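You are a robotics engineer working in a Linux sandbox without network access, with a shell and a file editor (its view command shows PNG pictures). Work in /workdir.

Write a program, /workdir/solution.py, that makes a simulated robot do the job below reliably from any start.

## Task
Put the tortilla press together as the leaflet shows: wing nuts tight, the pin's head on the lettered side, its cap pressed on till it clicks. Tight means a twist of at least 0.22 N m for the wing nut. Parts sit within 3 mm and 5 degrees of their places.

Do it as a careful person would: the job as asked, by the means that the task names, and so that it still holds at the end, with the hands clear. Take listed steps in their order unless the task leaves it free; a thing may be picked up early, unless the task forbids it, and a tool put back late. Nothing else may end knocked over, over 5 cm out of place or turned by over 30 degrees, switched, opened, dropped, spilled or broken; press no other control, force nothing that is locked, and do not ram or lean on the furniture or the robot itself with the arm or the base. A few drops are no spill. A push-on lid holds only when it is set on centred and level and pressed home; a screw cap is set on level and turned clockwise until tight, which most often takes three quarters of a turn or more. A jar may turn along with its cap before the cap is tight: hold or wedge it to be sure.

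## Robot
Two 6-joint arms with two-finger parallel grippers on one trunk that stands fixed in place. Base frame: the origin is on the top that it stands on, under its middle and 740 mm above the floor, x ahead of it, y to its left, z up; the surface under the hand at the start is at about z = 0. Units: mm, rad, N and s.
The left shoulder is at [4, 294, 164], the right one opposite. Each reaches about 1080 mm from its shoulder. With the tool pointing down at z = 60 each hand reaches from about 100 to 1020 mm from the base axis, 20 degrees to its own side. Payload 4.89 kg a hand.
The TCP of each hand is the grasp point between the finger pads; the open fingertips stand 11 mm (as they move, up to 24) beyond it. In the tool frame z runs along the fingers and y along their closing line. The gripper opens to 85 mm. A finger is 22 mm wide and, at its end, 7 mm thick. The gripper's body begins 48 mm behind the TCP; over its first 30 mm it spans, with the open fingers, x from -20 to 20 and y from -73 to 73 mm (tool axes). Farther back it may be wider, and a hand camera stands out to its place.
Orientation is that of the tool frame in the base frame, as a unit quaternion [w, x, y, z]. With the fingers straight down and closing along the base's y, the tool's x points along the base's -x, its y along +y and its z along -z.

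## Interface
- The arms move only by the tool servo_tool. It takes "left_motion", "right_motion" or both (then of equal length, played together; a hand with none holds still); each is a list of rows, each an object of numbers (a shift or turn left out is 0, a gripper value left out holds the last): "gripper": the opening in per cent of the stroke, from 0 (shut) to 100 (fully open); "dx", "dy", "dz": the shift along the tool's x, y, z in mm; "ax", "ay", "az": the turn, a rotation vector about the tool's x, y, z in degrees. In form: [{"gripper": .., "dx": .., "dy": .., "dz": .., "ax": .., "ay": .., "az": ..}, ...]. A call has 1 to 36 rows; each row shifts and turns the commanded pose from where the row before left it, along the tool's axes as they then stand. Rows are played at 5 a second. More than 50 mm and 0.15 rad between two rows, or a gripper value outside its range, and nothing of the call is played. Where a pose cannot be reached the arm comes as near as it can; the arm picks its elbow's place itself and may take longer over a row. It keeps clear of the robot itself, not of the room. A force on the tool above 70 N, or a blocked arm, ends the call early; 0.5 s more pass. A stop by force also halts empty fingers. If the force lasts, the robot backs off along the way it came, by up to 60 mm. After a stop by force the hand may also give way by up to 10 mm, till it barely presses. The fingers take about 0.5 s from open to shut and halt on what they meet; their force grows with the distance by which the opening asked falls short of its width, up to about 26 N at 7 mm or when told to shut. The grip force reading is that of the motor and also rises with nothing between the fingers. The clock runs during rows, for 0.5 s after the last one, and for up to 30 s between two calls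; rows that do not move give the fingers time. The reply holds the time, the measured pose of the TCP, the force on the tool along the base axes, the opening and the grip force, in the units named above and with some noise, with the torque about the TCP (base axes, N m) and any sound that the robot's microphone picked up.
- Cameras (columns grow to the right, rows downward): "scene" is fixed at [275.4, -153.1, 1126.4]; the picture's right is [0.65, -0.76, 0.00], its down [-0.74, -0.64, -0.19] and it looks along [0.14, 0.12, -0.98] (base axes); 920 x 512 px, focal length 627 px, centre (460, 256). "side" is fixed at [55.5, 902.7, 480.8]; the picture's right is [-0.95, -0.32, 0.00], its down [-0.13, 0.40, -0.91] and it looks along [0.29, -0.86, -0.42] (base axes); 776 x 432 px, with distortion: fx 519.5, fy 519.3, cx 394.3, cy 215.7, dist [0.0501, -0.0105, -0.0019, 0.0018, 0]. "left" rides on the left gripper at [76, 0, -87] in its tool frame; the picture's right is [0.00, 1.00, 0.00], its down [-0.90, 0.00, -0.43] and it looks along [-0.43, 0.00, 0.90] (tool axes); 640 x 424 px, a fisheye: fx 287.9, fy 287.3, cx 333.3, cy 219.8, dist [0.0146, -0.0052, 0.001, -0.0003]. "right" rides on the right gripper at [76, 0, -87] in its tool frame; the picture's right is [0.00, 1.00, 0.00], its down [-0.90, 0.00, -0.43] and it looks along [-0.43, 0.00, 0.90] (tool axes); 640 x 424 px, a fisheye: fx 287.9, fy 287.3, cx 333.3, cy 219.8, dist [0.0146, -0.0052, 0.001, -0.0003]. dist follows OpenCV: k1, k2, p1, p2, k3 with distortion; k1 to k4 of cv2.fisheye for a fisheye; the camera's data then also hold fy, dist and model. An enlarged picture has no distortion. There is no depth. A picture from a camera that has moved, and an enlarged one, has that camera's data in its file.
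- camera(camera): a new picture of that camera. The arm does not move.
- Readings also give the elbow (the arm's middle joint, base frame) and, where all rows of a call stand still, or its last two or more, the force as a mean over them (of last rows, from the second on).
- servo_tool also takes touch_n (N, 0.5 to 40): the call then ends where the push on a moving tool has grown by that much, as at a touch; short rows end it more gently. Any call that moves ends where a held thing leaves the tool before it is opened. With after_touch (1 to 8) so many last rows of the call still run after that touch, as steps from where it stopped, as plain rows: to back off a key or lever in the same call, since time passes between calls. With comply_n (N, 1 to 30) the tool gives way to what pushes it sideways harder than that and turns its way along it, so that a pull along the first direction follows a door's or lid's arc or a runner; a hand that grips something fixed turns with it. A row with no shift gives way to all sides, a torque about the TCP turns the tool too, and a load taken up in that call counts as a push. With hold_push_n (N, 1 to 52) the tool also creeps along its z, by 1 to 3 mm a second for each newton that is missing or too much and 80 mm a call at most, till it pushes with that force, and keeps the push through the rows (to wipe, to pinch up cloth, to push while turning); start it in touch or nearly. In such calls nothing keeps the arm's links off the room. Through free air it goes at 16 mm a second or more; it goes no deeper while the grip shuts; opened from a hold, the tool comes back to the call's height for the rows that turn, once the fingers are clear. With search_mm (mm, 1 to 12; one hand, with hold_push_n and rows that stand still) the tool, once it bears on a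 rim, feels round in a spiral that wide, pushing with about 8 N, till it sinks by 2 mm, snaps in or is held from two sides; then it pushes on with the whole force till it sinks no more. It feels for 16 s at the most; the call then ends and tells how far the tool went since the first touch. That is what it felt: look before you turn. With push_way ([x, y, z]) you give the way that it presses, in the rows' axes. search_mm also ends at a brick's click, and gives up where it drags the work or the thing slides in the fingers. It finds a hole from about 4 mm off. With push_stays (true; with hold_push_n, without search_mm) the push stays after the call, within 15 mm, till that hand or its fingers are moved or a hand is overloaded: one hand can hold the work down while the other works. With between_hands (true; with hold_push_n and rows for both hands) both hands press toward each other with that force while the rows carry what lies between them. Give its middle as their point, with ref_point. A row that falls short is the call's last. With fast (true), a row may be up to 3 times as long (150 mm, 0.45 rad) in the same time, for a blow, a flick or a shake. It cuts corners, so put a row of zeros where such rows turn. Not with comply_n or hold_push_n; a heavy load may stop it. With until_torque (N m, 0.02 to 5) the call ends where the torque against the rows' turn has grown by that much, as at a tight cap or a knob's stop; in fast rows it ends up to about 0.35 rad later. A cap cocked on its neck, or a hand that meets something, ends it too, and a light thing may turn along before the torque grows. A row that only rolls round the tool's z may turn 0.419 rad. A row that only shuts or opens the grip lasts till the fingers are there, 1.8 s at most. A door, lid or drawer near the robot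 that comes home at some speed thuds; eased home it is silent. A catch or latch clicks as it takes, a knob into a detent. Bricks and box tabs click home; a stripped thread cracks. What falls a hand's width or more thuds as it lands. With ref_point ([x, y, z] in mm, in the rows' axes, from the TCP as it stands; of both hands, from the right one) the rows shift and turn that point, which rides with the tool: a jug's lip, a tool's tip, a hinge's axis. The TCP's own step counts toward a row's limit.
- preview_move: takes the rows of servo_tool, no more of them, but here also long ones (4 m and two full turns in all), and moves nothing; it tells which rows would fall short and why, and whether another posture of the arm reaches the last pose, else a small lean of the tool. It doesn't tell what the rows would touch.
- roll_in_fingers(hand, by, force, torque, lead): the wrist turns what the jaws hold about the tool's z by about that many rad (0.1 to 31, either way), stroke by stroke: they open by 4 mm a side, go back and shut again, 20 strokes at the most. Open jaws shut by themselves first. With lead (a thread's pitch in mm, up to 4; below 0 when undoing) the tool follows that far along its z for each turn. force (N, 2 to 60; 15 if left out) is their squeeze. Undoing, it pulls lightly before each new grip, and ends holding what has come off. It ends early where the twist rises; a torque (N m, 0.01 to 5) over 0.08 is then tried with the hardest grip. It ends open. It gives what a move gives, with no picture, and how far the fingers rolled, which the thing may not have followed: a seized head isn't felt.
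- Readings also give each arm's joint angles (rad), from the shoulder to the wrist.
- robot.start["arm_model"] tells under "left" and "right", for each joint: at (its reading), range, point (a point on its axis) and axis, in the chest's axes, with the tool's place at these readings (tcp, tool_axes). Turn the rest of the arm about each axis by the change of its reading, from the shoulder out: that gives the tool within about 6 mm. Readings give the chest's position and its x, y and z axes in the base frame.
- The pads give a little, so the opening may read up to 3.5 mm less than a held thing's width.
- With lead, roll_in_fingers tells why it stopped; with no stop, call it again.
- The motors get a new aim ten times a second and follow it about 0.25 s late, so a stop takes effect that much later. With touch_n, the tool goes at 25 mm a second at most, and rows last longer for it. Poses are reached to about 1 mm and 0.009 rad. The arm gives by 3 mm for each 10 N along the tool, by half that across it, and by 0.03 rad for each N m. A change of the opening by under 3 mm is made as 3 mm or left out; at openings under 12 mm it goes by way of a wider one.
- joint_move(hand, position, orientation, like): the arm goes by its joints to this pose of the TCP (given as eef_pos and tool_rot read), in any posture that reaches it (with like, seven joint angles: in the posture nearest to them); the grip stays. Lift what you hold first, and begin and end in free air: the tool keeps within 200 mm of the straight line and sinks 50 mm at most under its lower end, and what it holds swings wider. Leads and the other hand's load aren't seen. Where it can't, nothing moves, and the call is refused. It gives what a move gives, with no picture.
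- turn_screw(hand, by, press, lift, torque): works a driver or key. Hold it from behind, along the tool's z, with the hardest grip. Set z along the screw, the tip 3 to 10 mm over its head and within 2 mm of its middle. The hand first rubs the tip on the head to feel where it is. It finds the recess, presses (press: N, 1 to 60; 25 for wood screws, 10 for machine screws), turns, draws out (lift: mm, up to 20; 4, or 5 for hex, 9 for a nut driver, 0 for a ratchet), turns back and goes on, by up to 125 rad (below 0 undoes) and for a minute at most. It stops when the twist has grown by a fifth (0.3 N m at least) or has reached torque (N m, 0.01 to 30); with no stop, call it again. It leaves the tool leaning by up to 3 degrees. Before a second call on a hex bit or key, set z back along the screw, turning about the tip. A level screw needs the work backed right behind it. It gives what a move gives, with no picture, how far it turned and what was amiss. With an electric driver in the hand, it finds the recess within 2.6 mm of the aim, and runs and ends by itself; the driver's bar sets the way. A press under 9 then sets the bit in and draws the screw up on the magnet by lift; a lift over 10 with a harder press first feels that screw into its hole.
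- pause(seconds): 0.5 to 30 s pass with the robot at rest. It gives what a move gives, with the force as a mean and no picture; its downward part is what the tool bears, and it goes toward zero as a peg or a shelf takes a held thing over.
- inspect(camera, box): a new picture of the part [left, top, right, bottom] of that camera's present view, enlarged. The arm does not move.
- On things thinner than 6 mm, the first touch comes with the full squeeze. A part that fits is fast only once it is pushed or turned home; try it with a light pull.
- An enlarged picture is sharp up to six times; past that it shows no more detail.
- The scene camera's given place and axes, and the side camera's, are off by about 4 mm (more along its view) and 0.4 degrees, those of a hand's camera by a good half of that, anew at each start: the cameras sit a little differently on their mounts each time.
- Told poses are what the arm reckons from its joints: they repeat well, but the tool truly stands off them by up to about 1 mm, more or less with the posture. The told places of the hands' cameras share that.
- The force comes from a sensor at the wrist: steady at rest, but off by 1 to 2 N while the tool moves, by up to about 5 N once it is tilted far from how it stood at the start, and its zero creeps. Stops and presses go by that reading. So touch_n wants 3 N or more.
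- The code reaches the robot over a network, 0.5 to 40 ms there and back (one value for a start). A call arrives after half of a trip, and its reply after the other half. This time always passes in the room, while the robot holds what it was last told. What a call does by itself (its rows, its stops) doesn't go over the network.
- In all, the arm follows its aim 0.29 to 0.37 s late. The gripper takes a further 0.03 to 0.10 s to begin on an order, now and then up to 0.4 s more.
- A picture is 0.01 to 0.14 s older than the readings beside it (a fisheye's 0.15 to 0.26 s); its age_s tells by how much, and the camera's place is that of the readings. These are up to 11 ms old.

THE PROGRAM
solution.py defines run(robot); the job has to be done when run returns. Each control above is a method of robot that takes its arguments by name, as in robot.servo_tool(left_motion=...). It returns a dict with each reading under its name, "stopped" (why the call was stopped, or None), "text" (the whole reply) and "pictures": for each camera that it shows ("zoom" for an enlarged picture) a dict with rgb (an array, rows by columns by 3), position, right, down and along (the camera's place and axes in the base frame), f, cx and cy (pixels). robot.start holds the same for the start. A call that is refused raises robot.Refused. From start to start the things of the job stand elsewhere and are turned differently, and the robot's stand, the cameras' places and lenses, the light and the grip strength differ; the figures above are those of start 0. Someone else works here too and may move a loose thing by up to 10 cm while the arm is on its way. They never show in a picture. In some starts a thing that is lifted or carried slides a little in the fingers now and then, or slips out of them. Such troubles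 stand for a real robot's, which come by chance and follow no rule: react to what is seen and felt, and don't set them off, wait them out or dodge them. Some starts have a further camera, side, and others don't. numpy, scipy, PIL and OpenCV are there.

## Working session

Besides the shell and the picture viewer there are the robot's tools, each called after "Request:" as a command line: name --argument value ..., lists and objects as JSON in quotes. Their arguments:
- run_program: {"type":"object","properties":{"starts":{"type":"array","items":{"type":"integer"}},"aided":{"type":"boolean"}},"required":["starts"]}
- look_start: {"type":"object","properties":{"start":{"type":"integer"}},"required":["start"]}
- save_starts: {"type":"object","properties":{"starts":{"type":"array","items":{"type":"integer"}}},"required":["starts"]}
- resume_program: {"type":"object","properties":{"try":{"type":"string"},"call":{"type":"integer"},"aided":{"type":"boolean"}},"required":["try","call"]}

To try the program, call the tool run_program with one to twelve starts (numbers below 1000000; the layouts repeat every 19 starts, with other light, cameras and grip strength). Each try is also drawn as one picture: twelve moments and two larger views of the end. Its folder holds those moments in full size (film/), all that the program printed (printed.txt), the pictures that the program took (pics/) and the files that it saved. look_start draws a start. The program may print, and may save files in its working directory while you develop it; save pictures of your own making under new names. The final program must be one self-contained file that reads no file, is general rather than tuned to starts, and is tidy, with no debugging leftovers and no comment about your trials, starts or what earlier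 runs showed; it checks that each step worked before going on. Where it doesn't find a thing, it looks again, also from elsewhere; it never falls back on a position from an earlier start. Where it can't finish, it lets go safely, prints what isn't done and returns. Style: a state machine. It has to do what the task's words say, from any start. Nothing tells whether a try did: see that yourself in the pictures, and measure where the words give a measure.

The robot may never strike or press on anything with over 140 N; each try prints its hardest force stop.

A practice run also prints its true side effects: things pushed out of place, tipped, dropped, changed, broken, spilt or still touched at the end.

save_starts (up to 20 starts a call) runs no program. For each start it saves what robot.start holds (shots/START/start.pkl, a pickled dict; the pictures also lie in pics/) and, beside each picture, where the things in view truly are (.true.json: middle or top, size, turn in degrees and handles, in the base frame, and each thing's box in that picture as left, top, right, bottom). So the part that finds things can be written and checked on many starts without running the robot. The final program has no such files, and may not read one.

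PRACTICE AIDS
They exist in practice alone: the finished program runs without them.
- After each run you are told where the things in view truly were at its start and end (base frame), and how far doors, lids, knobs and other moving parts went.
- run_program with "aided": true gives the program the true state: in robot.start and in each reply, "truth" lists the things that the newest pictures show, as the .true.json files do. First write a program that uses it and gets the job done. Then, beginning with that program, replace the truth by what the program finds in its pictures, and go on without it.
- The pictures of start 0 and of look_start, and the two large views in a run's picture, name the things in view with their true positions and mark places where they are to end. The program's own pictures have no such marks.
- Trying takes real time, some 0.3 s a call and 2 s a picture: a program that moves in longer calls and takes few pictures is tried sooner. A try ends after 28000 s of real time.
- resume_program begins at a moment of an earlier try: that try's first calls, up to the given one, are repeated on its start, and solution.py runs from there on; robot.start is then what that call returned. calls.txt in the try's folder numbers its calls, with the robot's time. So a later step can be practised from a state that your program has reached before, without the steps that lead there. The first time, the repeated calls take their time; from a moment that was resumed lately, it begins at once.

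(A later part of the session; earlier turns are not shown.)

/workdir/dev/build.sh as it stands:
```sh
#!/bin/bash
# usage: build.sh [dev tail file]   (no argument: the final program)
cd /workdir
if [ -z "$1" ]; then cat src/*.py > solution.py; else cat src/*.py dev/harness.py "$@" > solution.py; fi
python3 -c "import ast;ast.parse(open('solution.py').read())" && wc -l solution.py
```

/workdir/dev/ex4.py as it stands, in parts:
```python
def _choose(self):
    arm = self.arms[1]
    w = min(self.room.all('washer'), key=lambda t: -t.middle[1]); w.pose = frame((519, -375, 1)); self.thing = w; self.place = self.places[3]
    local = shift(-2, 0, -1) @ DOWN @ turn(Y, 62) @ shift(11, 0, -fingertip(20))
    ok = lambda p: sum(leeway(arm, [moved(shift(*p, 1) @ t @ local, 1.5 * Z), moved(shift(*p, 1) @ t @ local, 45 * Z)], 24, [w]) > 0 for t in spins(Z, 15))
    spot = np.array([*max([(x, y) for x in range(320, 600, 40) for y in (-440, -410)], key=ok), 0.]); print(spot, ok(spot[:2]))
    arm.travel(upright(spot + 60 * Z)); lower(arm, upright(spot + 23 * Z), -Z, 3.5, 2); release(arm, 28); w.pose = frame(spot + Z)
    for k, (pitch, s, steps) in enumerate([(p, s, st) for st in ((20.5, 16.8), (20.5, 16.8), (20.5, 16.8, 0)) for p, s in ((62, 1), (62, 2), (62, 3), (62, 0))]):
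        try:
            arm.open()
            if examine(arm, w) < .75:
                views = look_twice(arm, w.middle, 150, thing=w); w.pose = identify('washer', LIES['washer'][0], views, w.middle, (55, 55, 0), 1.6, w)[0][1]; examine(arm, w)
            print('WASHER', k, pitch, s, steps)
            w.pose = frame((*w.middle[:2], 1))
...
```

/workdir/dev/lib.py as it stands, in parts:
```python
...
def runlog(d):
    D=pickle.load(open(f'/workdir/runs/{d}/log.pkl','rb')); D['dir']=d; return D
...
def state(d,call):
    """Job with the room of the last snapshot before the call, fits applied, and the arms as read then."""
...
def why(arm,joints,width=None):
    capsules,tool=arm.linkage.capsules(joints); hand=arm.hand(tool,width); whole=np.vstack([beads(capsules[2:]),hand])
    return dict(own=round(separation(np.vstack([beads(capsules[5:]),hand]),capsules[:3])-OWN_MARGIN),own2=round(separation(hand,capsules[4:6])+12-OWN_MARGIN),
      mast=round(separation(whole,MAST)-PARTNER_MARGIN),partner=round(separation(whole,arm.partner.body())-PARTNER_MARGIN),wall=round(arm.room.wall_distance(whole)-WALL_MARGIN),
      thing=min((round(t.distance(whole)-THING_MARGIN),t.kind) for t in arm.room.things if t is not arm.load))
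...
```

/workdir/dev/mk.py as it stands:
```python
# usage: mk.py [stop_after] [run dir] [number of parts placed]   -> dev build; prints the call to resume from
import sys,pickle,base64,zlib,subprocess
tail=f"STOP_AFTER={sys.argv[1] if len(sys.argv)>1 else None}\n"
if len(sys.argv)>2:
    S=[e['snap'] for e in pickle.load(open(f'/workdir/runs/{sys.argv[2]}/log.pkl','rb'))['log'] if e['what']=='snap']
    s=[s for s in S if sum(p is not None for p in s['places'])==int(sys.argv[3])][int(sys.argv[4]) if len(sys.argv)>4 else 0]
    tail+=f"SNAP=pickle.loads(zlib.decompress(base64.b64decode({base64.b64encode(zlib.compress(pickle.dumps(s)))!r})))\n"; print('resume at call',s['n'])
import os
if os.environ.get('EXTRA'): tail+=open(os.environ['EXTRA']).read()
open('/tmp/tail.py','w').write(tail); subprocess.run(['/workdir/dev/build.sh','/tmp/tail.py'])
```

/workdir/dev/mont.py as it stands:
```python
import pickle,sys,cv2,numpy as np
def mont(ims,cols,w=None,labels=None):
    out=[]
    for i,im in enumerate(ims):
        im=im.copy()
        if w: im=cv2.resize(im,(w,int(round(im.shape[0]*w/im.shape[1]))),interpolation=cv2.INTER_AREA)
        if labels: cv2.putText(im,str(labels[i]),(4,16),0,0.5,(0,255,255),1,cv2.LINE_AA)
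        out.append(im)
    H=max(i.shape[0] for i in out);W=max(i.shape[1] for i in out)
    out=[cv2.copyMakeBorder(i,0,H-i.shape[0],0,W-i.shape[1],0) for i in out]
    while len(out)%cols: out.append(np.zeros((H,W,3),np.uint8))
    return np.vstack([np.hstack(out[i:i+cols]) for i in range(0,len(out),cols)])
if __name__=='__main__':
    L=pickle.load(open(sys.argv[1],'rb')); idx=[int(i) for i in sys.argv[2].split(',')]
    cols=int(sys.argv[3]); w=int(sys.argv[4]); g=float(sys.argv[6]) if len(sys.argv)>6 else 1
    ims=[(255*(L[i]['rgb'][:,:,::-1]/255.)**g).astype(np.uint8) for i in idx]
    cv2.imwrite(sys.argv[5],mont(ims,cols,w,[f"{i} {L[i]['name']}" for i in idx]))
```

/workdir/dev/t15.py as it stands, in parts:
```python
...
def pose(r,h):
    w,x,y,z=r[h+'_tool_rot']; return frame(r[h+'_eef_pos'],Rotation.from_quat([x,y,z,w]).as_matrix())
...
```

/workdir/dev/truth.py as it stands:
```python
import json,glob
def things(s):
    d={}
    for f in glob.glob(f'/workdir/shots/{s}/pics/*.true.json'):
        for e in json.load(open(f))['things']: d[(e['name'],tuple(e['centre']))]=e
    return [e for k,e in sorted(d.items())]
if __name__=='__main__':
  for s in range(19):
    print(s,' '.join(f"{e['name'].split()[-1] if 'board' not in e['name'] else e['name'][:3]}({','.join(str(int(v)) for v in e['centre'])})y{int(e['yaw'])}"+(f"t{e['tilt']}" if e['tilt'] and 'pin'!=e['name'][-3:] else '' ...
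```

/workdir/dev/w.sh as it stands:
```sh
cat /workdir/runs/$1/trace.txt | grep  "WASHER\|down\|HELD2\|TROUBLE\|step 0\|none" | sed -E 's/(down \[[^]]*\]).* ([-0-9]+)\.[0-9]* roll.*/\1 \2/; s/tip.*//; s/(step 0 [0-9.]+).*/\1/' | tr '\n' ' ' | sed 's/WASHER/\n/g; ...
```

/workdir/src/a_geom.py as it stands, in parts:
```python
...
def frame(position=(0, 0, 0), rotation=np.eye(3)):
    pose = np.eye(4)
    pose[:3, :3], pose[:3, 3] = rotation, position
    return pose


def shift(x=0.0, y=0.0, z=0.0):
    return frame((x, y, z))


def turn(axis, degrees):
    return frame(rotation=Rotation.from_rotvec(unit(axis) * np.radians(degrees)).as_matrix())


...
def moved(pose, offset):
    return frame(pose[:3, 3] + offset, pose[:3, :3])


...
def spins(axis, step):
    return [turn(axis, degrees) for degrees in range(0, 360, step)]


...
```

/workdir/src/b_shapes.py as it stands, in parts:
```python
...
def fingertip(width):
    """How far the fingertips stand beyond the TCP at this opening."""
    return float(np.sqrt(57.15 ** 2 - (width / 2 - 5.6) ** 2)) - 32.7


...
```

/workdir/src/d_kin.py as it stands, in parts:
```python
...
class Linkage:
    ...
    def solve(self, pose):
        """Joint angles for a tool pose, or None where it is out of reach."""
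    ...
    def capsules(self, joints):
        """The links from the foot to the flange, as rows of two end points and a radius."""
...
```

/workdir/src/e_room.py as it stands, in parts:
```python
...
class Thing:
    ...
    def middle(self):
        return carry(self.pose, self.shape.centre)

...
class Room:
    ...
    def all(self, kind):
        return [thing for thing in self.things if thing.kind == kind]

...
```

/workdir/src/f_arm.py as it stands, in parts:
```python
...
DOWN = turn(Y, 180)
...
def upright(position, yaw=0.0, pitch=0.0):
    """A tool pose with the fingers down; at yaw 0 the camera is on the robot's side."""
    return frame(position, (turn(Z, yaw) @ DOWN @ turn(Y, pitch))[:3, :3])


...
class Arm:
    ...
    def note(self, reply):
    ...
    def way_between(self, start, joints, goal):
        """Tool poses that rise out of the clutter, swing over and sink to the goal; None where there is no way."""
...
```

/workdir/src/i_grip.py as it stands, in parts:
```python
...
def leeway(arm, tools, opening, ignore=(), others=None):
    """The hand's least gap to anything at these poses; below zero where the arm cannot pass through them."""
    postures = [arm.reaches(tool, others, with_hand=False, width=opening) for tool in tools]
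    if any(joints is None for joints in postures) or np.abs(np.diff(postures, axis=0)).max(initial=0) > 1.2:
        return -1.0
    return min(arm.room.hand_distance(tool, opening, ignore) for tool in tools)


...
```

```bash
cd /workdir; sed -i 's/range(320, 600, 40)/range(440, 600, 20)/' dev/ex4.py; EXTRA=dev/ex4.py python3 dev/mk.py None 020_start0 0;  cd dev; python3 - <<'E'
from lib import *
job=state('020_start0',56); arm=job.arms[1]
w = min(job.room.all('washer'), key=lambda t: -t.middle[1]); w.pose = frame((519, -375, 1))
local = shift(-2, 0, -1) @ DOWN @ turn(Y, 62) @ shift(11, 0, -fingertip(20))
ok = lambda p: sum(leeway(arm, [moved(shift(*p, 1) @ t @ local, 1.5 * Z), moved(shift(*p, 1) @ t @ local, 45 * Z)], 24, [w]) > 0 for t in spins(Z, 15))
for x in range(440,600,20): print(x,[(ok((x,y)),arm.way_between(arm.pose,arm.joints,upright((x,y,60))) is not None) for y in(-440,-410)])
print(why(arm,arm.joints), why(arm,arm.linkage.solve(upright((320,-440,60)))))
E
```

```text
2469 solution.py
resume at call 27
440 [(3, True), (3, True)]
460 [(3, True), (4, True)]
480 [(2, True), (2, True)]
500 [(1, True), (1, True)]
520 [(1, True), (1, True)]
540 [(0, True), (0, True)]
560 [(0, True), (0, True)]
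580 [(1, False), (1, True)]
{'own': 214, 'own2': 55, 'mast': 164, 'partner': 334, 'wall': 37, 'thing': (87, 'nut')} {'own': 38, 'own2': 57, 'mast': 86, 'partner': 238, 'wall': -13, 'thing': (11, 'cap')}
```

Request:
resume_program --try "020_start0" --call 56

```text
start 0: the program ran to its end; ended at 500 s after 251 calls; force stops 0; side effects: none; picture: runs/031_start0/film.png
truly, at the start (base frame, mm): press base middle [386.0, 58.0, 56.0], turned -91.0 degrees; top plate middle [398.0, 358.0, 38.0], turned -93.0 degrees; press lever middle [248.0, 334.0, 22.0], turned -89.0 degrees; lever pin middle [379.0, -308.0, 21.0], turned -86.0 degrees; bearing block middle [246.0, -227.0, 22.0], turned 107.0 degrees; washer middle [380.0, -182.0, 19.0], turned 4.0 degrees; bearing block middle [479.0, -267.0, 22.0], turned 74.0 degrees; washer middle [384.0, -242.0, 19.0], turned 4.0 degrees; pin cap middle [374.0, -402.0, 9.0], turned -112.0 degrees; wing nut middle [279.0, -132.0, 10.0], turned -170.0 degrees; wing nut middle [192.0, -144.0, 10.0], turned 58.0 degrees; press leaflet middle [628.0, 52.0, 133.0], turned -89.0 degrees; fittings board middle [364.0, -244.0, 11.0], turned -86.0 degrees
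truly, at the end (base frame, mm): press base middle [386.0, 58.0, 56.0], turned -91.0 degrees; top plate middle [398.0, 358.0, 38.0], turned -93.0 degrees; press lever middle [248.0, 334.0, 22.0], turned -89.0 degrees; lever pin middle [379.0, -308.0, 21.0], turned -86.0 degrees; bearing block middle [246.0, -227.0, 22.0], turned 107.0 degrees; washer middle [460.0, -410.0, 1.0], turned -15.0 degrees; bearing block middle [479.0, -267.0, 22.0], turned 74.0 degrees; washer middle [384.0, -242.0, 19.0], turned 4.0 degrees; pin cap middle [374.0, -402.0, 9.0], turned -112.0 degrees; wing nut middle [279.0, -132.0, 10.0], turned -170.0 degrees; wing nut middle [192.0, -144.0, 10.0], turned 58.0 degrees; fittings board middle [364.0, -244.0, 11.0], turned -86.0 degrees; plate board middle [387.0, 373.0, 5.0], turned -89.0 degrees
end t 499.6 calls 278
```

```bash
cd /workdir; head -2 runs/031_start0/trace.txt; bash dev/w.sh 031_start0; grep "step 16\|HELD" runs/031_start0/trace.txt | cut -c1-70
```

```text
choose call 27 t=111 cpu=0 mem=101 
[ 460. -410.    0.] 4

 0 62 1 (20.5, 16.8) down [-0.6 -0.06 -0.11] 179 HELD2 18.9 [-10.37 -0.26 23.1 -0.04 116.78 -0.07] TROUBLE the right arm was stopped: stopped in row 4 (right hand): the a
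 1 62 2 (20.5, 16.8) down [-1.83 -0.44 -0.3 ] -172 HELD2 18.3 [-10.46 -0.03 21.93 -0.3 116.74 0.43] 
 2 62 3 (20.5, 16.8) down [-2.75 -0.2 0.13] 178 HELD2 18.9 [-11.45 0.01 21.33 -0.07 116.78 0.01] 
 3 62 0 (20.5, 16.8) down [ 0.42 0.51 -0.18] -158 HELD2 17.7 [ -8.78 0. 24.45 -0.93 116.45 0.21] 
 4 62 1 (20.5, 16.8) down [-0.84 -0.12 -0.28] -167 HELD2 19.2 [-10.19 0.27 22.84 -0.21 117.12 0.31] 
 5 62 2 (20.5, 16.8) down [-1.19 -0.39 -0.13] -174 HELD2 18.9 [-10.46 0.05 22.58 -0.06 117.06 -0.02] 
 6 62 3 (20.5, 16.8) down [-2.47 -0.53 -0.27] -167 HELD2 19.2 [-11.13 -0.11 21.29 -0.06 116.77 0. ] 
 7 62 0 (20.5, 16.8) down [ 0.15 0.33 -0.27] -161 HELD2 17.1 [ -7.6 -0.04 24.12 -0.7 115.09 0.68] 
 8 62 1 (20.5, 16.8, 0) down [-0.88 -0.06 -0.33] -168 step 0 19.2 HELD2 19.2 [-10.17 0.35 22.9 -0.3 116.98 -0.13] 
 9 62 2 (20.5, 16.8, 0) down [-2.06 0.33 -0.11] -176 step 0 18.3 HELD2 18.3 [-10.7 -0.04 21.83 0.41 116.31 0.12] TROUBLE the right arm was stopped: stopped in row 3 (righ
 10 62 3 (20.5, 16.8, 0) down [-2.69 -0.32 -0.07] -169 step 0 18.3 HELD2 18.3 [-11.53 -0.16 21.32 0.47 116.94 -0.44] 
 11 62 0 (20.5, 16.8, 0) down [ 0.55 -0.03 -0.24] -163 step 0 18.9 HELD2 18.9 [ -9.98 0.34 24.09 -0.32 117.36 0.41] 
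  step 16.8 18.9 4.4 [-0.9  -0.06 -0.04] [ 3.45  0.27 -1.88]
HELD 18.9 [-10.43  -0.18  23.05   0.03 117.65  -0.13] tip 24.320171869
HELD2 18.9 [-10.37  -0.26  23.1   -0.04 116.78  -0.07]
  step 16.8 18.3 5.5 [-2.2  -0.33 -0.25] [ 3.67  0.51 -1.78]
HELD 18.3 [-10.49   0.01  21.86  -0.11 117.59   0.28] tip 24.339635342
HELD2 18.3 [-10.46  -0.03  21.93  -0.3  116.74   0.43]
  step 16.8 18.9 2.6 [-2.96 -0.19  0.06] [ 4.1  -0.17 -1.47]
HELD 18.9 [-11.44   0.03  21.28  -0.07 117.58   0.  ] tip 24.320171869
HELD2 18.9 [-11.45   0.01  21.33  -0.07 116.78   0.01]
  step 16.8 17.7 1.0 [ 0.25  0.44 -0.09] [ 3.63  0.71 -2.4 ]
HELD 17.7 [ -8.74  -0.02  24.38  -0.65 116.96   0.01] tip 24.357514842
HELD2 17.7 [ -8.78   0.    24.45  -0.93 116.45   0.21]
  step 16.8 19.2 5.4 [-1.04 -0.24 -0.35] [ 3.48  0.27 -2.39]
HELD 19.2 [-10.24   0.29  22.78  -0.1  117.85   0.23] tip 24.309845640
HELD2 19.2 [-10.19   0.27  22.84  -0.21 117.12   0.31]
  step 16.8 18.9 4.5 [-1.42 -0.43 -0.1 ] [ 3.54  0.03 -2.02]
HELD 18.9 [-10.46   0.08  22.54  -0.05 117.81  -0.04] tip 24.320171869
HELD2 18.9 [-10.46   0.05  22.58  -0.06 117.06  -0.02]
  step 16.8 19.2 6.2 [-2.78 -0.6  -0.24] [ 3.61  0.78 -2.33]
HELD 19.2 [-11.14  -0.1   21.24   0.05 117.49  -0.08] tip 24.309845640
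HELD2 19.2 [-11.13  -0.11  21.29  -0.06 116.77   0.  ]
  step 16.8 17.1 0.5 [-0.11  0.21 -0.37] [ 3.16  0.18 -2.8 ]
HELD 17.1 [ -7.54  -0.03  23.97  -0.5  115.88   0.52] tip 24.373811857
HELD2 17.1 [ -7.6   -0.04  24.12  -0.7  115.09   0.68]
  step 16.8 19.2 5.6 [-1.09 -0.01 -0.25] [ 3.7   0.85 -2.16]
HELD 19.2 [-10.21   0.34  22.84  -0.24 117.7   -0.2 ] tip 24.309845640
HELD2 19.2 [-10.17   0.35  22.9   -0.3  116.98  -0.13]
  step 16.8 18.9 4.1 [-2.41  0.31 -0.12] [ 3.6   0.54 -1.64]
HELD 18.3 [-10.71  -0.04  21.75   0.37 117.21   0.16] tip 24.339635342
HELD2 18.3 [-10.7   -0.04  21.83   0.41 116.31   0.12]
  step 16.8 18.3 3.6 [-2.9  -0.27 -0.14] [ 3.36  0.86 -2.82]
HELD 18.3 [-11.56  -0.16  21.28   0.54 117.56  -0.49] tip 24.339635342
HELD2 18.3 [-11.53  -0.16  21.32   0.47 116.94  -0.44]
  step 16.8 18.9 5.3 [ 0.35 -0.12 -0.2 ] [ 3.2   1.37 -2.98]
HELD 18.9 [ -9.99   0.31  24.09  -0.16 117.68   0.28] tip 24.320171869
HELD2 18.9 [ -9.98   0.34  24.09  -0.32 117.36   0.41]
```

```bash
cd /workdir; grep -B1 "TROUBLE" runs/031_start0/trace.txt | cut -c1-250; cd dev; python3 - <<'E'
from lib import *
D=runlog('031_start0')
for n,name,kw,r in D['calls']:
    if r.get('stopped') and 'changed' not in r['stopped']: print(n,len(kw['right_motion']),kw['right_motion'][0],r['right_eef_pos'],r['right_wrist_force'],r['right_joint angles'])
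E
```

```text
   [50] row 4 (right hand): the arm was blocked (hand on something  
TROUBLE the right arm was stopped: stopped in row 4 (right hand): the arm was blocked (hand on something outside); the commanded pose is now the measured one
--
   [234] row 3 (right hand): the arm was blocked; the commanded pose 
TROUBLE the right arm was stopped: stopped in row 3 (right hand): the arm was blocked; the commanded pose is now the measured one
50 10 {'dx': -24.048682905743426, 'dy': 0.1222880795098149, 'dz': 12.494488936082746, 'ax': -0.004556530211281361, 'ay': -0.017610055901769023, 'az': -0.022036397325450492} [461.3, -410.1, 162.9] [4.3, 0.3, -2.8] [-0.206, 0.501, 0.0, 1.531, 0.944, 1.747, -0.089]
234 10 {'dx': -23.981365974481474, 'dy': -0.024325172311989718, 'dz': 12.591277509167185, 'ax': 0.03773946357409681, 'ay': -0.04722174070689148, 'az': -0.03749658763755943} [473.9, -408.6, 203.1] [3.9, 0.3, -2.8] [-0.178, 0.485, 0.0, 1.44, 0.85, 1.777, -0.108]
```

```bash
cd /workdir/dev; python3 - <<'E'
from lib import *
D=runlog('031_start0')
for n in (48,49,50,233,234):
    job=state('020_start0',56); arm=job.arms[1]
    r=[c[3] for c in D['calls'] if c[0]<=n and c[1]=='servo_tool'][-1]; arm.note(r)
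    print(n,arm.pose[:3,3],why(arm,arm.joints),job.room.front,job.room.right)
print(arm.linkage.capsules(arm.joints)[0])
E
```

```text
48 [ 473.8 -410.5  215.8] {'own': 220, 'own2': 52, 'mast': 164, 'partner': 432, 'wall': 1, 'thing': (87, 'nut')} 748.0 -588.0
49 [ 473.8 -410.5  215.8] {'own': 220, 'own2': 52, 'mast': 164, 'partner': 432, 'wall': 1, 'thing': (87, 'nut')} 748.0 -588.0
50 [ 461.3 -410.1  162.9] {'own': 226, 'own2': 51, 'mast': 164, 'partner': 433, 'wall': 4, 'thing': (87, 'nut')} 748.0 -588.0
233 [ 474.3 -408.6  215.7] {'own': 222, 'own2': 50, 'mast': 162, 'partner': 430, 'wall': 1, 'thing': (88, 'nut')} 748.0 -588.0
234 [ 473.9 -408.6  203.1] {'own': 224, 'own2': 50, 'mast': 162, 'partner': 430, 'wall': 1, 'thing': (88, 'nut')} 748.0 -588.0
[[  60.1  -420.1     0.     60.1  -420.1   164.2    68.  ]
 [  60.1  -420.1   164.2    86.66 -272.47  164.2    64.  ]
 [  84.53 -284.28  164.2   279.57 -319.37  540.24   52.  ]
 [ 281.69 -307.56  540.24  257.26 -443.38  540.24   62.  ]
 [ 256.37 -448.3   540.24  618.24 -513.4   404.27   46.  ]
 [ 617.   -520.29  404.27  640.68 -388.67  404.27   46.  ]
 [ 633.65 -387.4   417.47  687.53 -397.1   316.25   44.  ]
 [ 700.78 -396.36  323.24  590.33 -402.5   265.03   42.  ]]
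```

View /workdir/runs/031_start0/film.png

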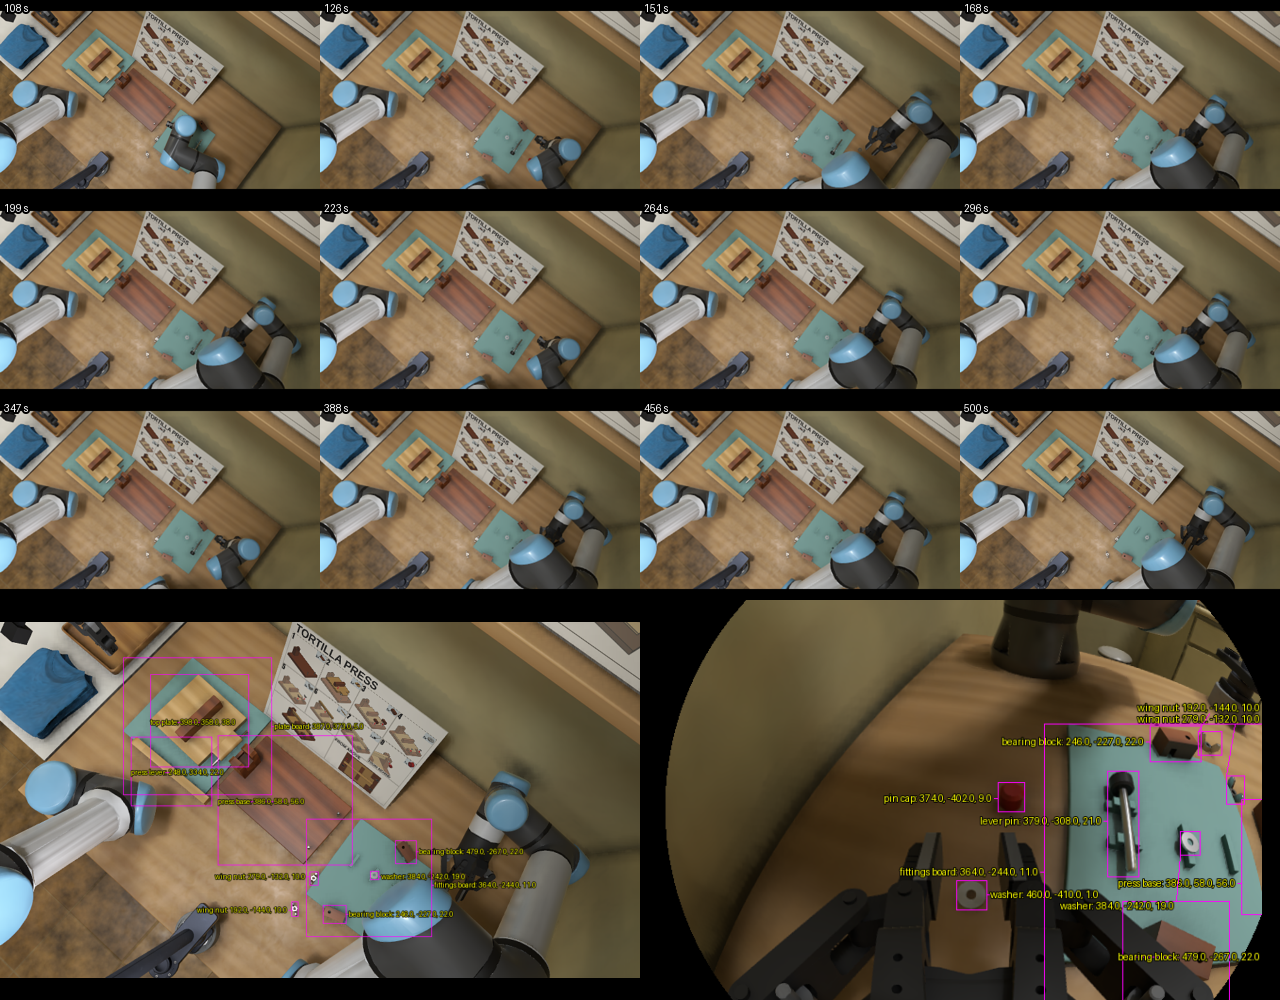

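```bash
cd /workdir; sed -n 1,95p runs/019_start9/trace.txt | cut -c1-190 | grep -v "^\(recover\|choose\|make_plan\|sight_place\|pick\|align\|insert\|back_out\|survey\)"
```

```text
get_ready call 0 t=0 cpu=1 mem=101 
    base [319, -56, 57]; plate [389, 316, 38]; plate board [338, 275, 5]; fittings board [329, -340, 11]; leaflet [575, -64, 134]; lever [171, 258, 16]; washer [349, -280, 19]; washer [349, 
inspect call 27 t=31 cpu=21 mem=294 top plate
   examine plate q=0.76 moved [-0.1  0.   0.3  0.3  0.1 -0.1] pics [29, 31] 
   plan left staging=False w24 g0.0 take 1.1/0deg/o38 put 1.6/0deg
   locate_base base q=0.87 moved [-0.4 -0.7 -0.7 -0.  -0.  -0.1] pics [34, 36, 38, 40] 
   confirm plate q=0.85 moved [ 0.3  0.3  0.  -0.2  0.1  0. ] pics [43, 44, 45] 
   measure_hold plate q=0.90 moved [ 0.4  0.2 -0.2 -0.1  0.1  0. ] pics [51, 52, 53] 
   measure_hold plate q=0.76 moved [-0.5  0.4 -0.6  0.2  0.8  0.4] pics [55, 56, 57] 
   locate_base base q=0.83 moved [ 0.   0.1  0.1  0.   0.  -0. ] pics [34, 36, 38, 40, 58, 59] 
   [65] row 7 (left hand): the force on the tool changed by as much 
short 3.247379943003001
   measure_hold plate q=0.84 moved [-0.3 -0.2 -0.4 -0.1  0.2 -0.4] pics [69, 70, 71] 
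   locate_base base q=0.81 moved [-0.  -0.2 -0.1 -0.  -0.   0. ] pics [34, 36, 38, 40, 72, 73] 
   [77] row 8 (left hand): the force on the tool changed by as much 
short 2.6926243373662686
   measure_hold plate q=0.83 moved [ 0.  -0.  -0.2 -0.1 -0.   0. ] pics [81, 82, 83] 
   locate_base base q=0.82 moved [ 0.  0. -0.  0.  0.  0.] pics [34, 36, 38, 40, 84, 85] 
   [87] row 8 (left hand): the force on the tool changed by as much 
short 2.711759243827598
setback: the top plate does not go in
   [91] row 17 (left hand): the force on the tool changed by as muc 
    base [319, -56, 56]; plate [389, 317, 42]; plate board [338, 275, 5]; fittings board [329, -340, 11]; leaflet [575, -64, 134]; lever [171, 258, 16]; washer [349, -280, 19]; washer [349, 
inspect call 107 t=176 cpu=27 mem=313 top plate
   examine plate q=0.76 moved [ 0.8 -0.7 -3.8 -0.2 -1.3  0.1] pics [109, 111] 
   plan right staging=False w24 g0.0 take 2.2/0deg/o38 put 0.7/0deg
   locate_base base q=0.89 moved [ 0.1  0.3 -0.4 -0.  -0.   0.1] pics [114, 116, 118, 120] 
   confirm plate q=0.89 moved [ 0.1  0.7 -0.1 -0.4  0.2 -0. ] pics [123, 124, 125] 
   measure_hold plate q=0.83 moved [ 0.3  0.  -0.1  0.3 -0.4  0.1] pics [132, 133, 134] 
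   measure_hold plate q=0.81 moved [-0.7 -0.4 -0.7 -0.1  1.4 -0.1] pics [136, 137, 138] 
   locate_base base q=0.87 moved [ 0.   0.1 -0.4  0.  -0.  -0. ] pics [114, 116, 118, 120, 139, 140] 
   [147] row 6 (right hand): the force on the tool changed by as muc 
short 4.842481377740144
   measure_hold plate q=0.80 moved [-0.1  0.1 -0.3  0.4  0.4 -0. ] pics [151, 152, 153] 
   locate_base base q=0.87 moved [ 0.  -0.1  0.4  0.  -0.  -0. ] pics [114, 116, 118, 120, 154, 155] 
   [163] row 6 (right hand): the force on the tool changed by as muc 
short 5.295105343921198
   measure_hold plate q=0.81 moved [ 0.1 -0.2 -0.2 -0.2  0.3 -0.2] pics [167, 168, 169] 
   locate_base base q=0.84 moved [-0.   0.   0.2  0.  -0.   0. ] pics [114, 116, 118, 120, 170, 171] 
   [174] row 6 (right hand): the force on the tool changed by as muc 
short 4.9443419074075345
setback: the top plate does not go in
   [178] row 18 (right hand): the force on the tool changed by as mu 
    base [319, -56, 56]; plate [391, 318, 43]; plate board [338, 275, 5]; fittings board [329, -340, 11]; leaflet [575, -64, 134]; lever [171, 258, 16]; washer [349, -280, 19]; washer [349, 
inspect call 193 t=312 cpu=33 mem=315 top plate
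   examine plate q=0.74 moved [ 0.9 -0.1 -4.2 -0.5 -1.4  0.1] pics [195, 197] 
   plan left staging=False w24 g0.0 take 1.9/0deg/o38 put 1.0/0deg
   locate_base base q=0.94 moved [0.1 0.2 0.2 0.  0.  0.1] pics [200, 202, 204, 206] 
   confirm plate q=0.87 moved [ 0.2  0.2 -0.2 -0.4 -0.1  0.1] pics [209, 210, 211] 
   measure_hold plate q=0.90 moved [ 0.3  0.3  0.2  0.1 -0.2  0. ] pics [218, 219, 220] 
   measure_hold plate q=0.84 moved [-0.9 -0.3 -6.  -0.3  0.9 -0.1] pics [222, 223, 224] 
   locate_base base q=0.83 moved [ 0.  -0.1  0.  -0.  -0.  -0. ] pics [200, 202, 204, 206, 225, 226] 
   [230] row 7 (left hand): the force on the tool changed by as much 
short 4.081326658367264
   measure_hold plate q=0.82 moved [-0.2  0.  -0.   0.   0.7  0. ] pics [234, 235, 236] 
   locate_base base q=0.88 moved [ 0.   0.  -0.2  0.  -0.  -0. ] pics [200, 202, 204, 206, 237, 238] 
```

```bash
cd /workdir && wc -l src/*.py && cat src/a_geom.py | head -120 && cat src/d_kin.py
```

```text
   217 src/a_geom.py
   151 src/b_shapes.py
   224 src/c_vision.py
    87 src/d_kin.py
    81 src/e_room.py
   256 src/f_arm.py
    61 src/g_eyes.py
   278 src/h_find.py
   212 src/i_grip.py
    99 src/j_places.py
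   258 src/k_skills.py
   378 src/l_job.py
  2302 total
from functools import cached_property, lru_cache
from itertools import islice, product

import cv2
import numpy as np
from scipy.sparse.csgraph import dijkstra
from scipy.spatial.transform import Rotation

# ---------------------------------------------------------------- geometry

X, Y, Z = np.eye(3)


def unit(v):
    v = np.asarray(v, float)
    return v / np.maximum(np.linalg.norm(v, axis=-1, keepdims=True), 1e-12)


def frame(position=(0, 0, 0), rotation=np.eye(3)):
    pose = np.eye(4)
    pose[:3, :3], pose[:3, 3] = rotation, position
    return pose


def shift(x=0.0, y=0.0, z=0.0):
    return frame((x, y, z))


def turn(axis, degrees):
    return frame(rotation=Rotation.from_rotvec(unit(axis) * np.radians(degrees)).as_matrix())


def twist(step):
    """The pose of a shift (mm) and a rotation vector (rad)."""
    return frame(step[:3], Rotation.from_rotvec(step[3:]).as_matrix())


def untwist(pose):
    return np.r_[pose[:3, 3], Rotation.from_matrix(pose[:3, :3]).as_rotvec()]


def inverse(pose):
    return np.linalg.inv(pose)


def carry(pose, points):
    return np.asarray(points, float) @ pose[:3, :3].T + pose[:3, 3]


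def moved(pose, offset):
    return frame(pose[:3, 3] + offset, pose[:3, :3])


def angle(a, b):
    return float(np.degrees(np.arccos(np.clip(unit(a) @ unit(b), -1, 1))))


def gap(a, b):
    """Distance (mm) and angle (degrees) between two poses."""
    step = untwist(inverse(a) @ b)
    return float(np.linalg.norm(step[:3])), float(np.degrees(np.linalg.norm(step[3:])))


def heading(direction):
    return float(np.degrees(np.arctan2(direction[1], direction[0])))


def spins(axis, step):
    return [turn(axis, degrees) for degrees in range(0, 360, step)]


class Solid:
    """A convex body skinned over a stack of polygons."""

    def __init__(self, rings):
        rings = np.asarray(rings, float)
        self.corners = rings.reshape(-1, 3)
        self.centre = self.corners.mean(0)
        self.radius = np.linalg.norm(self.corners - self.centre, axis=1).max()
        after = np.roll(rings, -1, 1)
        side = unit(np.cross(after[1:] - rings[:-1], rings[1:] - after[:-1]))
        side *= np.sign(np.sum(side * (rings[1:] - self.centre), -1, keepdims=True))
        lid = unit(np.cross(rings[0] - rings[0].mean(0), after[0] - rings[0].mean(0)).sum(0))
        lid *= np.sign(lid @ (rings[-1].mean(0) - rings[0].mean(0)))
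        lids = np.broadcast_to(lid, side[:1].shape)
        faces = np.concatenate([-lids, side, lids])
        parts = zip((rings, after, faces[:-1], faces[1:]),
                    (rings[:-1], rings[1:], np.roll(side, 1, 1), side))
        self.edges = np.stack([np.concatenate(pair).reshape(-1, 3) for pair in parts], 1)
        self.normals = np.vstack([side.reshape(-1, 3), -lid, lid])
        self.levels = (self.corners @ self.normals.T).max(0)

    def depth(self, points):
        """Roughly how far the points lie outside of the body; below zero inside."""
        return (points @ self.normals.T - self.levels).max(-1)

    def hides(self, points, eye, margin):
        """Which points the body, grown by the margin, hides from the eye."""
        hidden = np.zeros(len(points), bool)
        rays = points - eye
        near = np.linalg.norm(np.cross(self.centre - eye, unit(rays)), axis=1) < self.radius + margin + 1
        speed = rays[near] @ self.normals.T
        reach = (self.levels + margin - self.normals @ eye) / np.where(np.abs(speed) < 1e-9, 1e-9, speed)
        enter = np.where(speed <= -1e-9, reach, 0).max(1)
        leave = np.where(speed > -1e-9, reach, 1).min(1)
        hidden[near] = enter < np.minimum(leave, 1)
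        return hidden


def lift_outline(outline, axis, level):
    return np.insert(np.asarray(outline, float), axis, level, axis=1)


def prism(outline, axis, low, high):
    return Solid([lift_outline(outline, axis, level) for level in (low, high)])


def box(x, y, z):
    return prism([(x[0], y[0]), (x[1], y[0]), (x[1], y[1]), (x[0], y[1])], 2, *z)



# ---------------------------------------------------------------- arm model

class Linkage:
    """Joint angles and tool poses of one arm, in the elbow-up posture that it starts in."""

    def __init__(self, model, chest):
        points = np.array(model["point"]) + chest
        axes = np.array(model["axis"])
        self.foot = points[0]
        self.sense = np.sign(axes[0, 2])
        self.limits = np.delete(model["range"], 2, 0)
        self.shoulder_offset = (points[1] - self.foot) @ axes[1]
        self.wrist_offset = (points[6] - self.foot) @ axes[1]
        self.upper, self.fore = (np.linalg.norm(np.cross(points[b] - points[a], axes[1]))
                                 for a, b in ((1, 3), (3, 4)))
        self.wrist = (points[6] - points[5]) @ axes[5] * -self.sense
        self.tool = (points[5] - chest - model["tcp"]) @ -np.array(model["tool_axes"][2])

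    def chain(self, joints):
        """Sideways axis, elbow, end of the forearm, wrist and tool pose."""
        swing, lift, bend, pitch, lean, roll = joints
        ahead = np.array([np.cos(swing), self.sense * np.sin(swing), 0])
        side = np.cross(Z, ahead)
        elbow = self.foot + self.upper * (np.sin(lift) * ahead + np.cos(lift) * Z)
        end = elbow + self.fore * (np.sin(lift + bend) * ahead + np.cos(lift + bend) * Z)
        slope = lift + bend - pitch
        link = np.cos(slope) * ahead - np.sin(slope) * Z
        across = np.cross(link, side)
        tool_z = self.sense * np.cos(lean) * side - np.sin(lean) * across
        spin = self.sense * roll
        tool_x = -np.cos(spin) * link + np.sin(spin) * np.cross(link, tool_z)
        wrist = end + self.wrist_offset * side + self.wrist * link
        axes = np.column_stack([tool_x, np.cross(tool_z, tool_x), tool_z])
        return side, elbow, end, wrist, frame(wrist + self.tool * tool_z, axes)

    def solve(self, pose):
        """Joint angles for a tool pose, or None where it is out of reach."""
        tool_x, tool_z = pose[:3, 0], pose[:3, 2]
        wrist = pose[:3, 3] - self.tool * tool_z - self.foot
        radius = np.hypot(*wrist[:2])
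        if radius < abs(self.wrist_offset) + 25:
            return None
        swing = np.arctan2(wrist[1], wrist[0]) - np.arcsin(self.wrist_offset / radius)
        ahead = np.array([np.cos(swing), np.sin(swing), 0])
        side = np.array([-ahead[1], ahead[0], 0])
        link = unit(np.cross(tool_z, side))
        end = wrist - self.wrist * link
        out, up = end @ ahead, end[2]
        cosine = (out ** 2 + up ** 2 - self.upper ** 2 - self.fore ** 2) / (2 * self.upper * self.fore)
        if not -0.915 < cosine < 0.97 or abs(tool_z @ side) > 0.94:
            return None
        bend = np.arccos(cosine)
        lift = np.arctan2(out, up) - np.arctan2(self.fore * np.sin(bend), self.upper + self.fore * cosine)
        pitch = lift + bend - np.arctan2(-link[2], link @ ahead)
        spin = np.arctan2(tool_x @ np.cross(link, tool_z), -tool_x @ link)
        joints = np.array([self.sense * swing, lift, bend, pitch,
                           np.arccos(self.sense * tool_z @ side), self.sense * spin])
        inside = (joints > self.limits[:, 0] + 0.04) & (joints < self.limits[:, 1] - 0.04)
        return joints if inside.all() else None

    def capsules(self, joints):
        """The links from the foot to the flange, as rows of two end points and a radius."""
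        side, elbow, end, wrist, tool = self.chain(joints)
        inward = side * np.sign(self.shoulder_offset)
        knee = end + self.wrist_offset * side
        links = [(self.foot * (1, 1, 0), self.foot, 68), (self.foot, self.foot + 150 * inward, 64),
                 (self.foot + 138 * inward, elbow + 138 * inward, 52), (elbow + 150 * inward, elbow + 12 * inward, 62),
                 (elbow + 7 * inward, end + 7 * inward, 46), (end, knee, 46),
                 (knee + 0.15 * (knee - wrist), wrist, 44), (wrist - 15 * tool[:3, 2], wrist + 110 * tool[:3, 2], 42)]
        return np.array([np.r_[a, b, radius] for a, b, radius in links]), tool


def beads(capsules):
    """Balls that fill the capsules: rows of a middle and a radius."""
    share = np.linspace(0, 1, 8)[:, None, None]
    middles = capsules[:, :3] + share * (capsules[:, 3:6] - capsules[:, :3])
    return np.column_stack([middles.reshape(-1, 3), np.tile(capsules[:, 6], len(share))])


def separation(balls, capsules):
    """The least distance between any ball and any capsule."""
    start, line = capsules[:, :3], capsules[:, 3:6] - capsules[:, :3]
    offsets = balls[:, None, :3] - start
    share = np.clip(np.sum(offsets * line, 2) / np.sum(line * line, 1), 0, 1)
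    return float((np.linalg.norm(offsets - share[..., None] * line, axis=2) - balls[:, 3:] - capsules[:, 6]).min())
```

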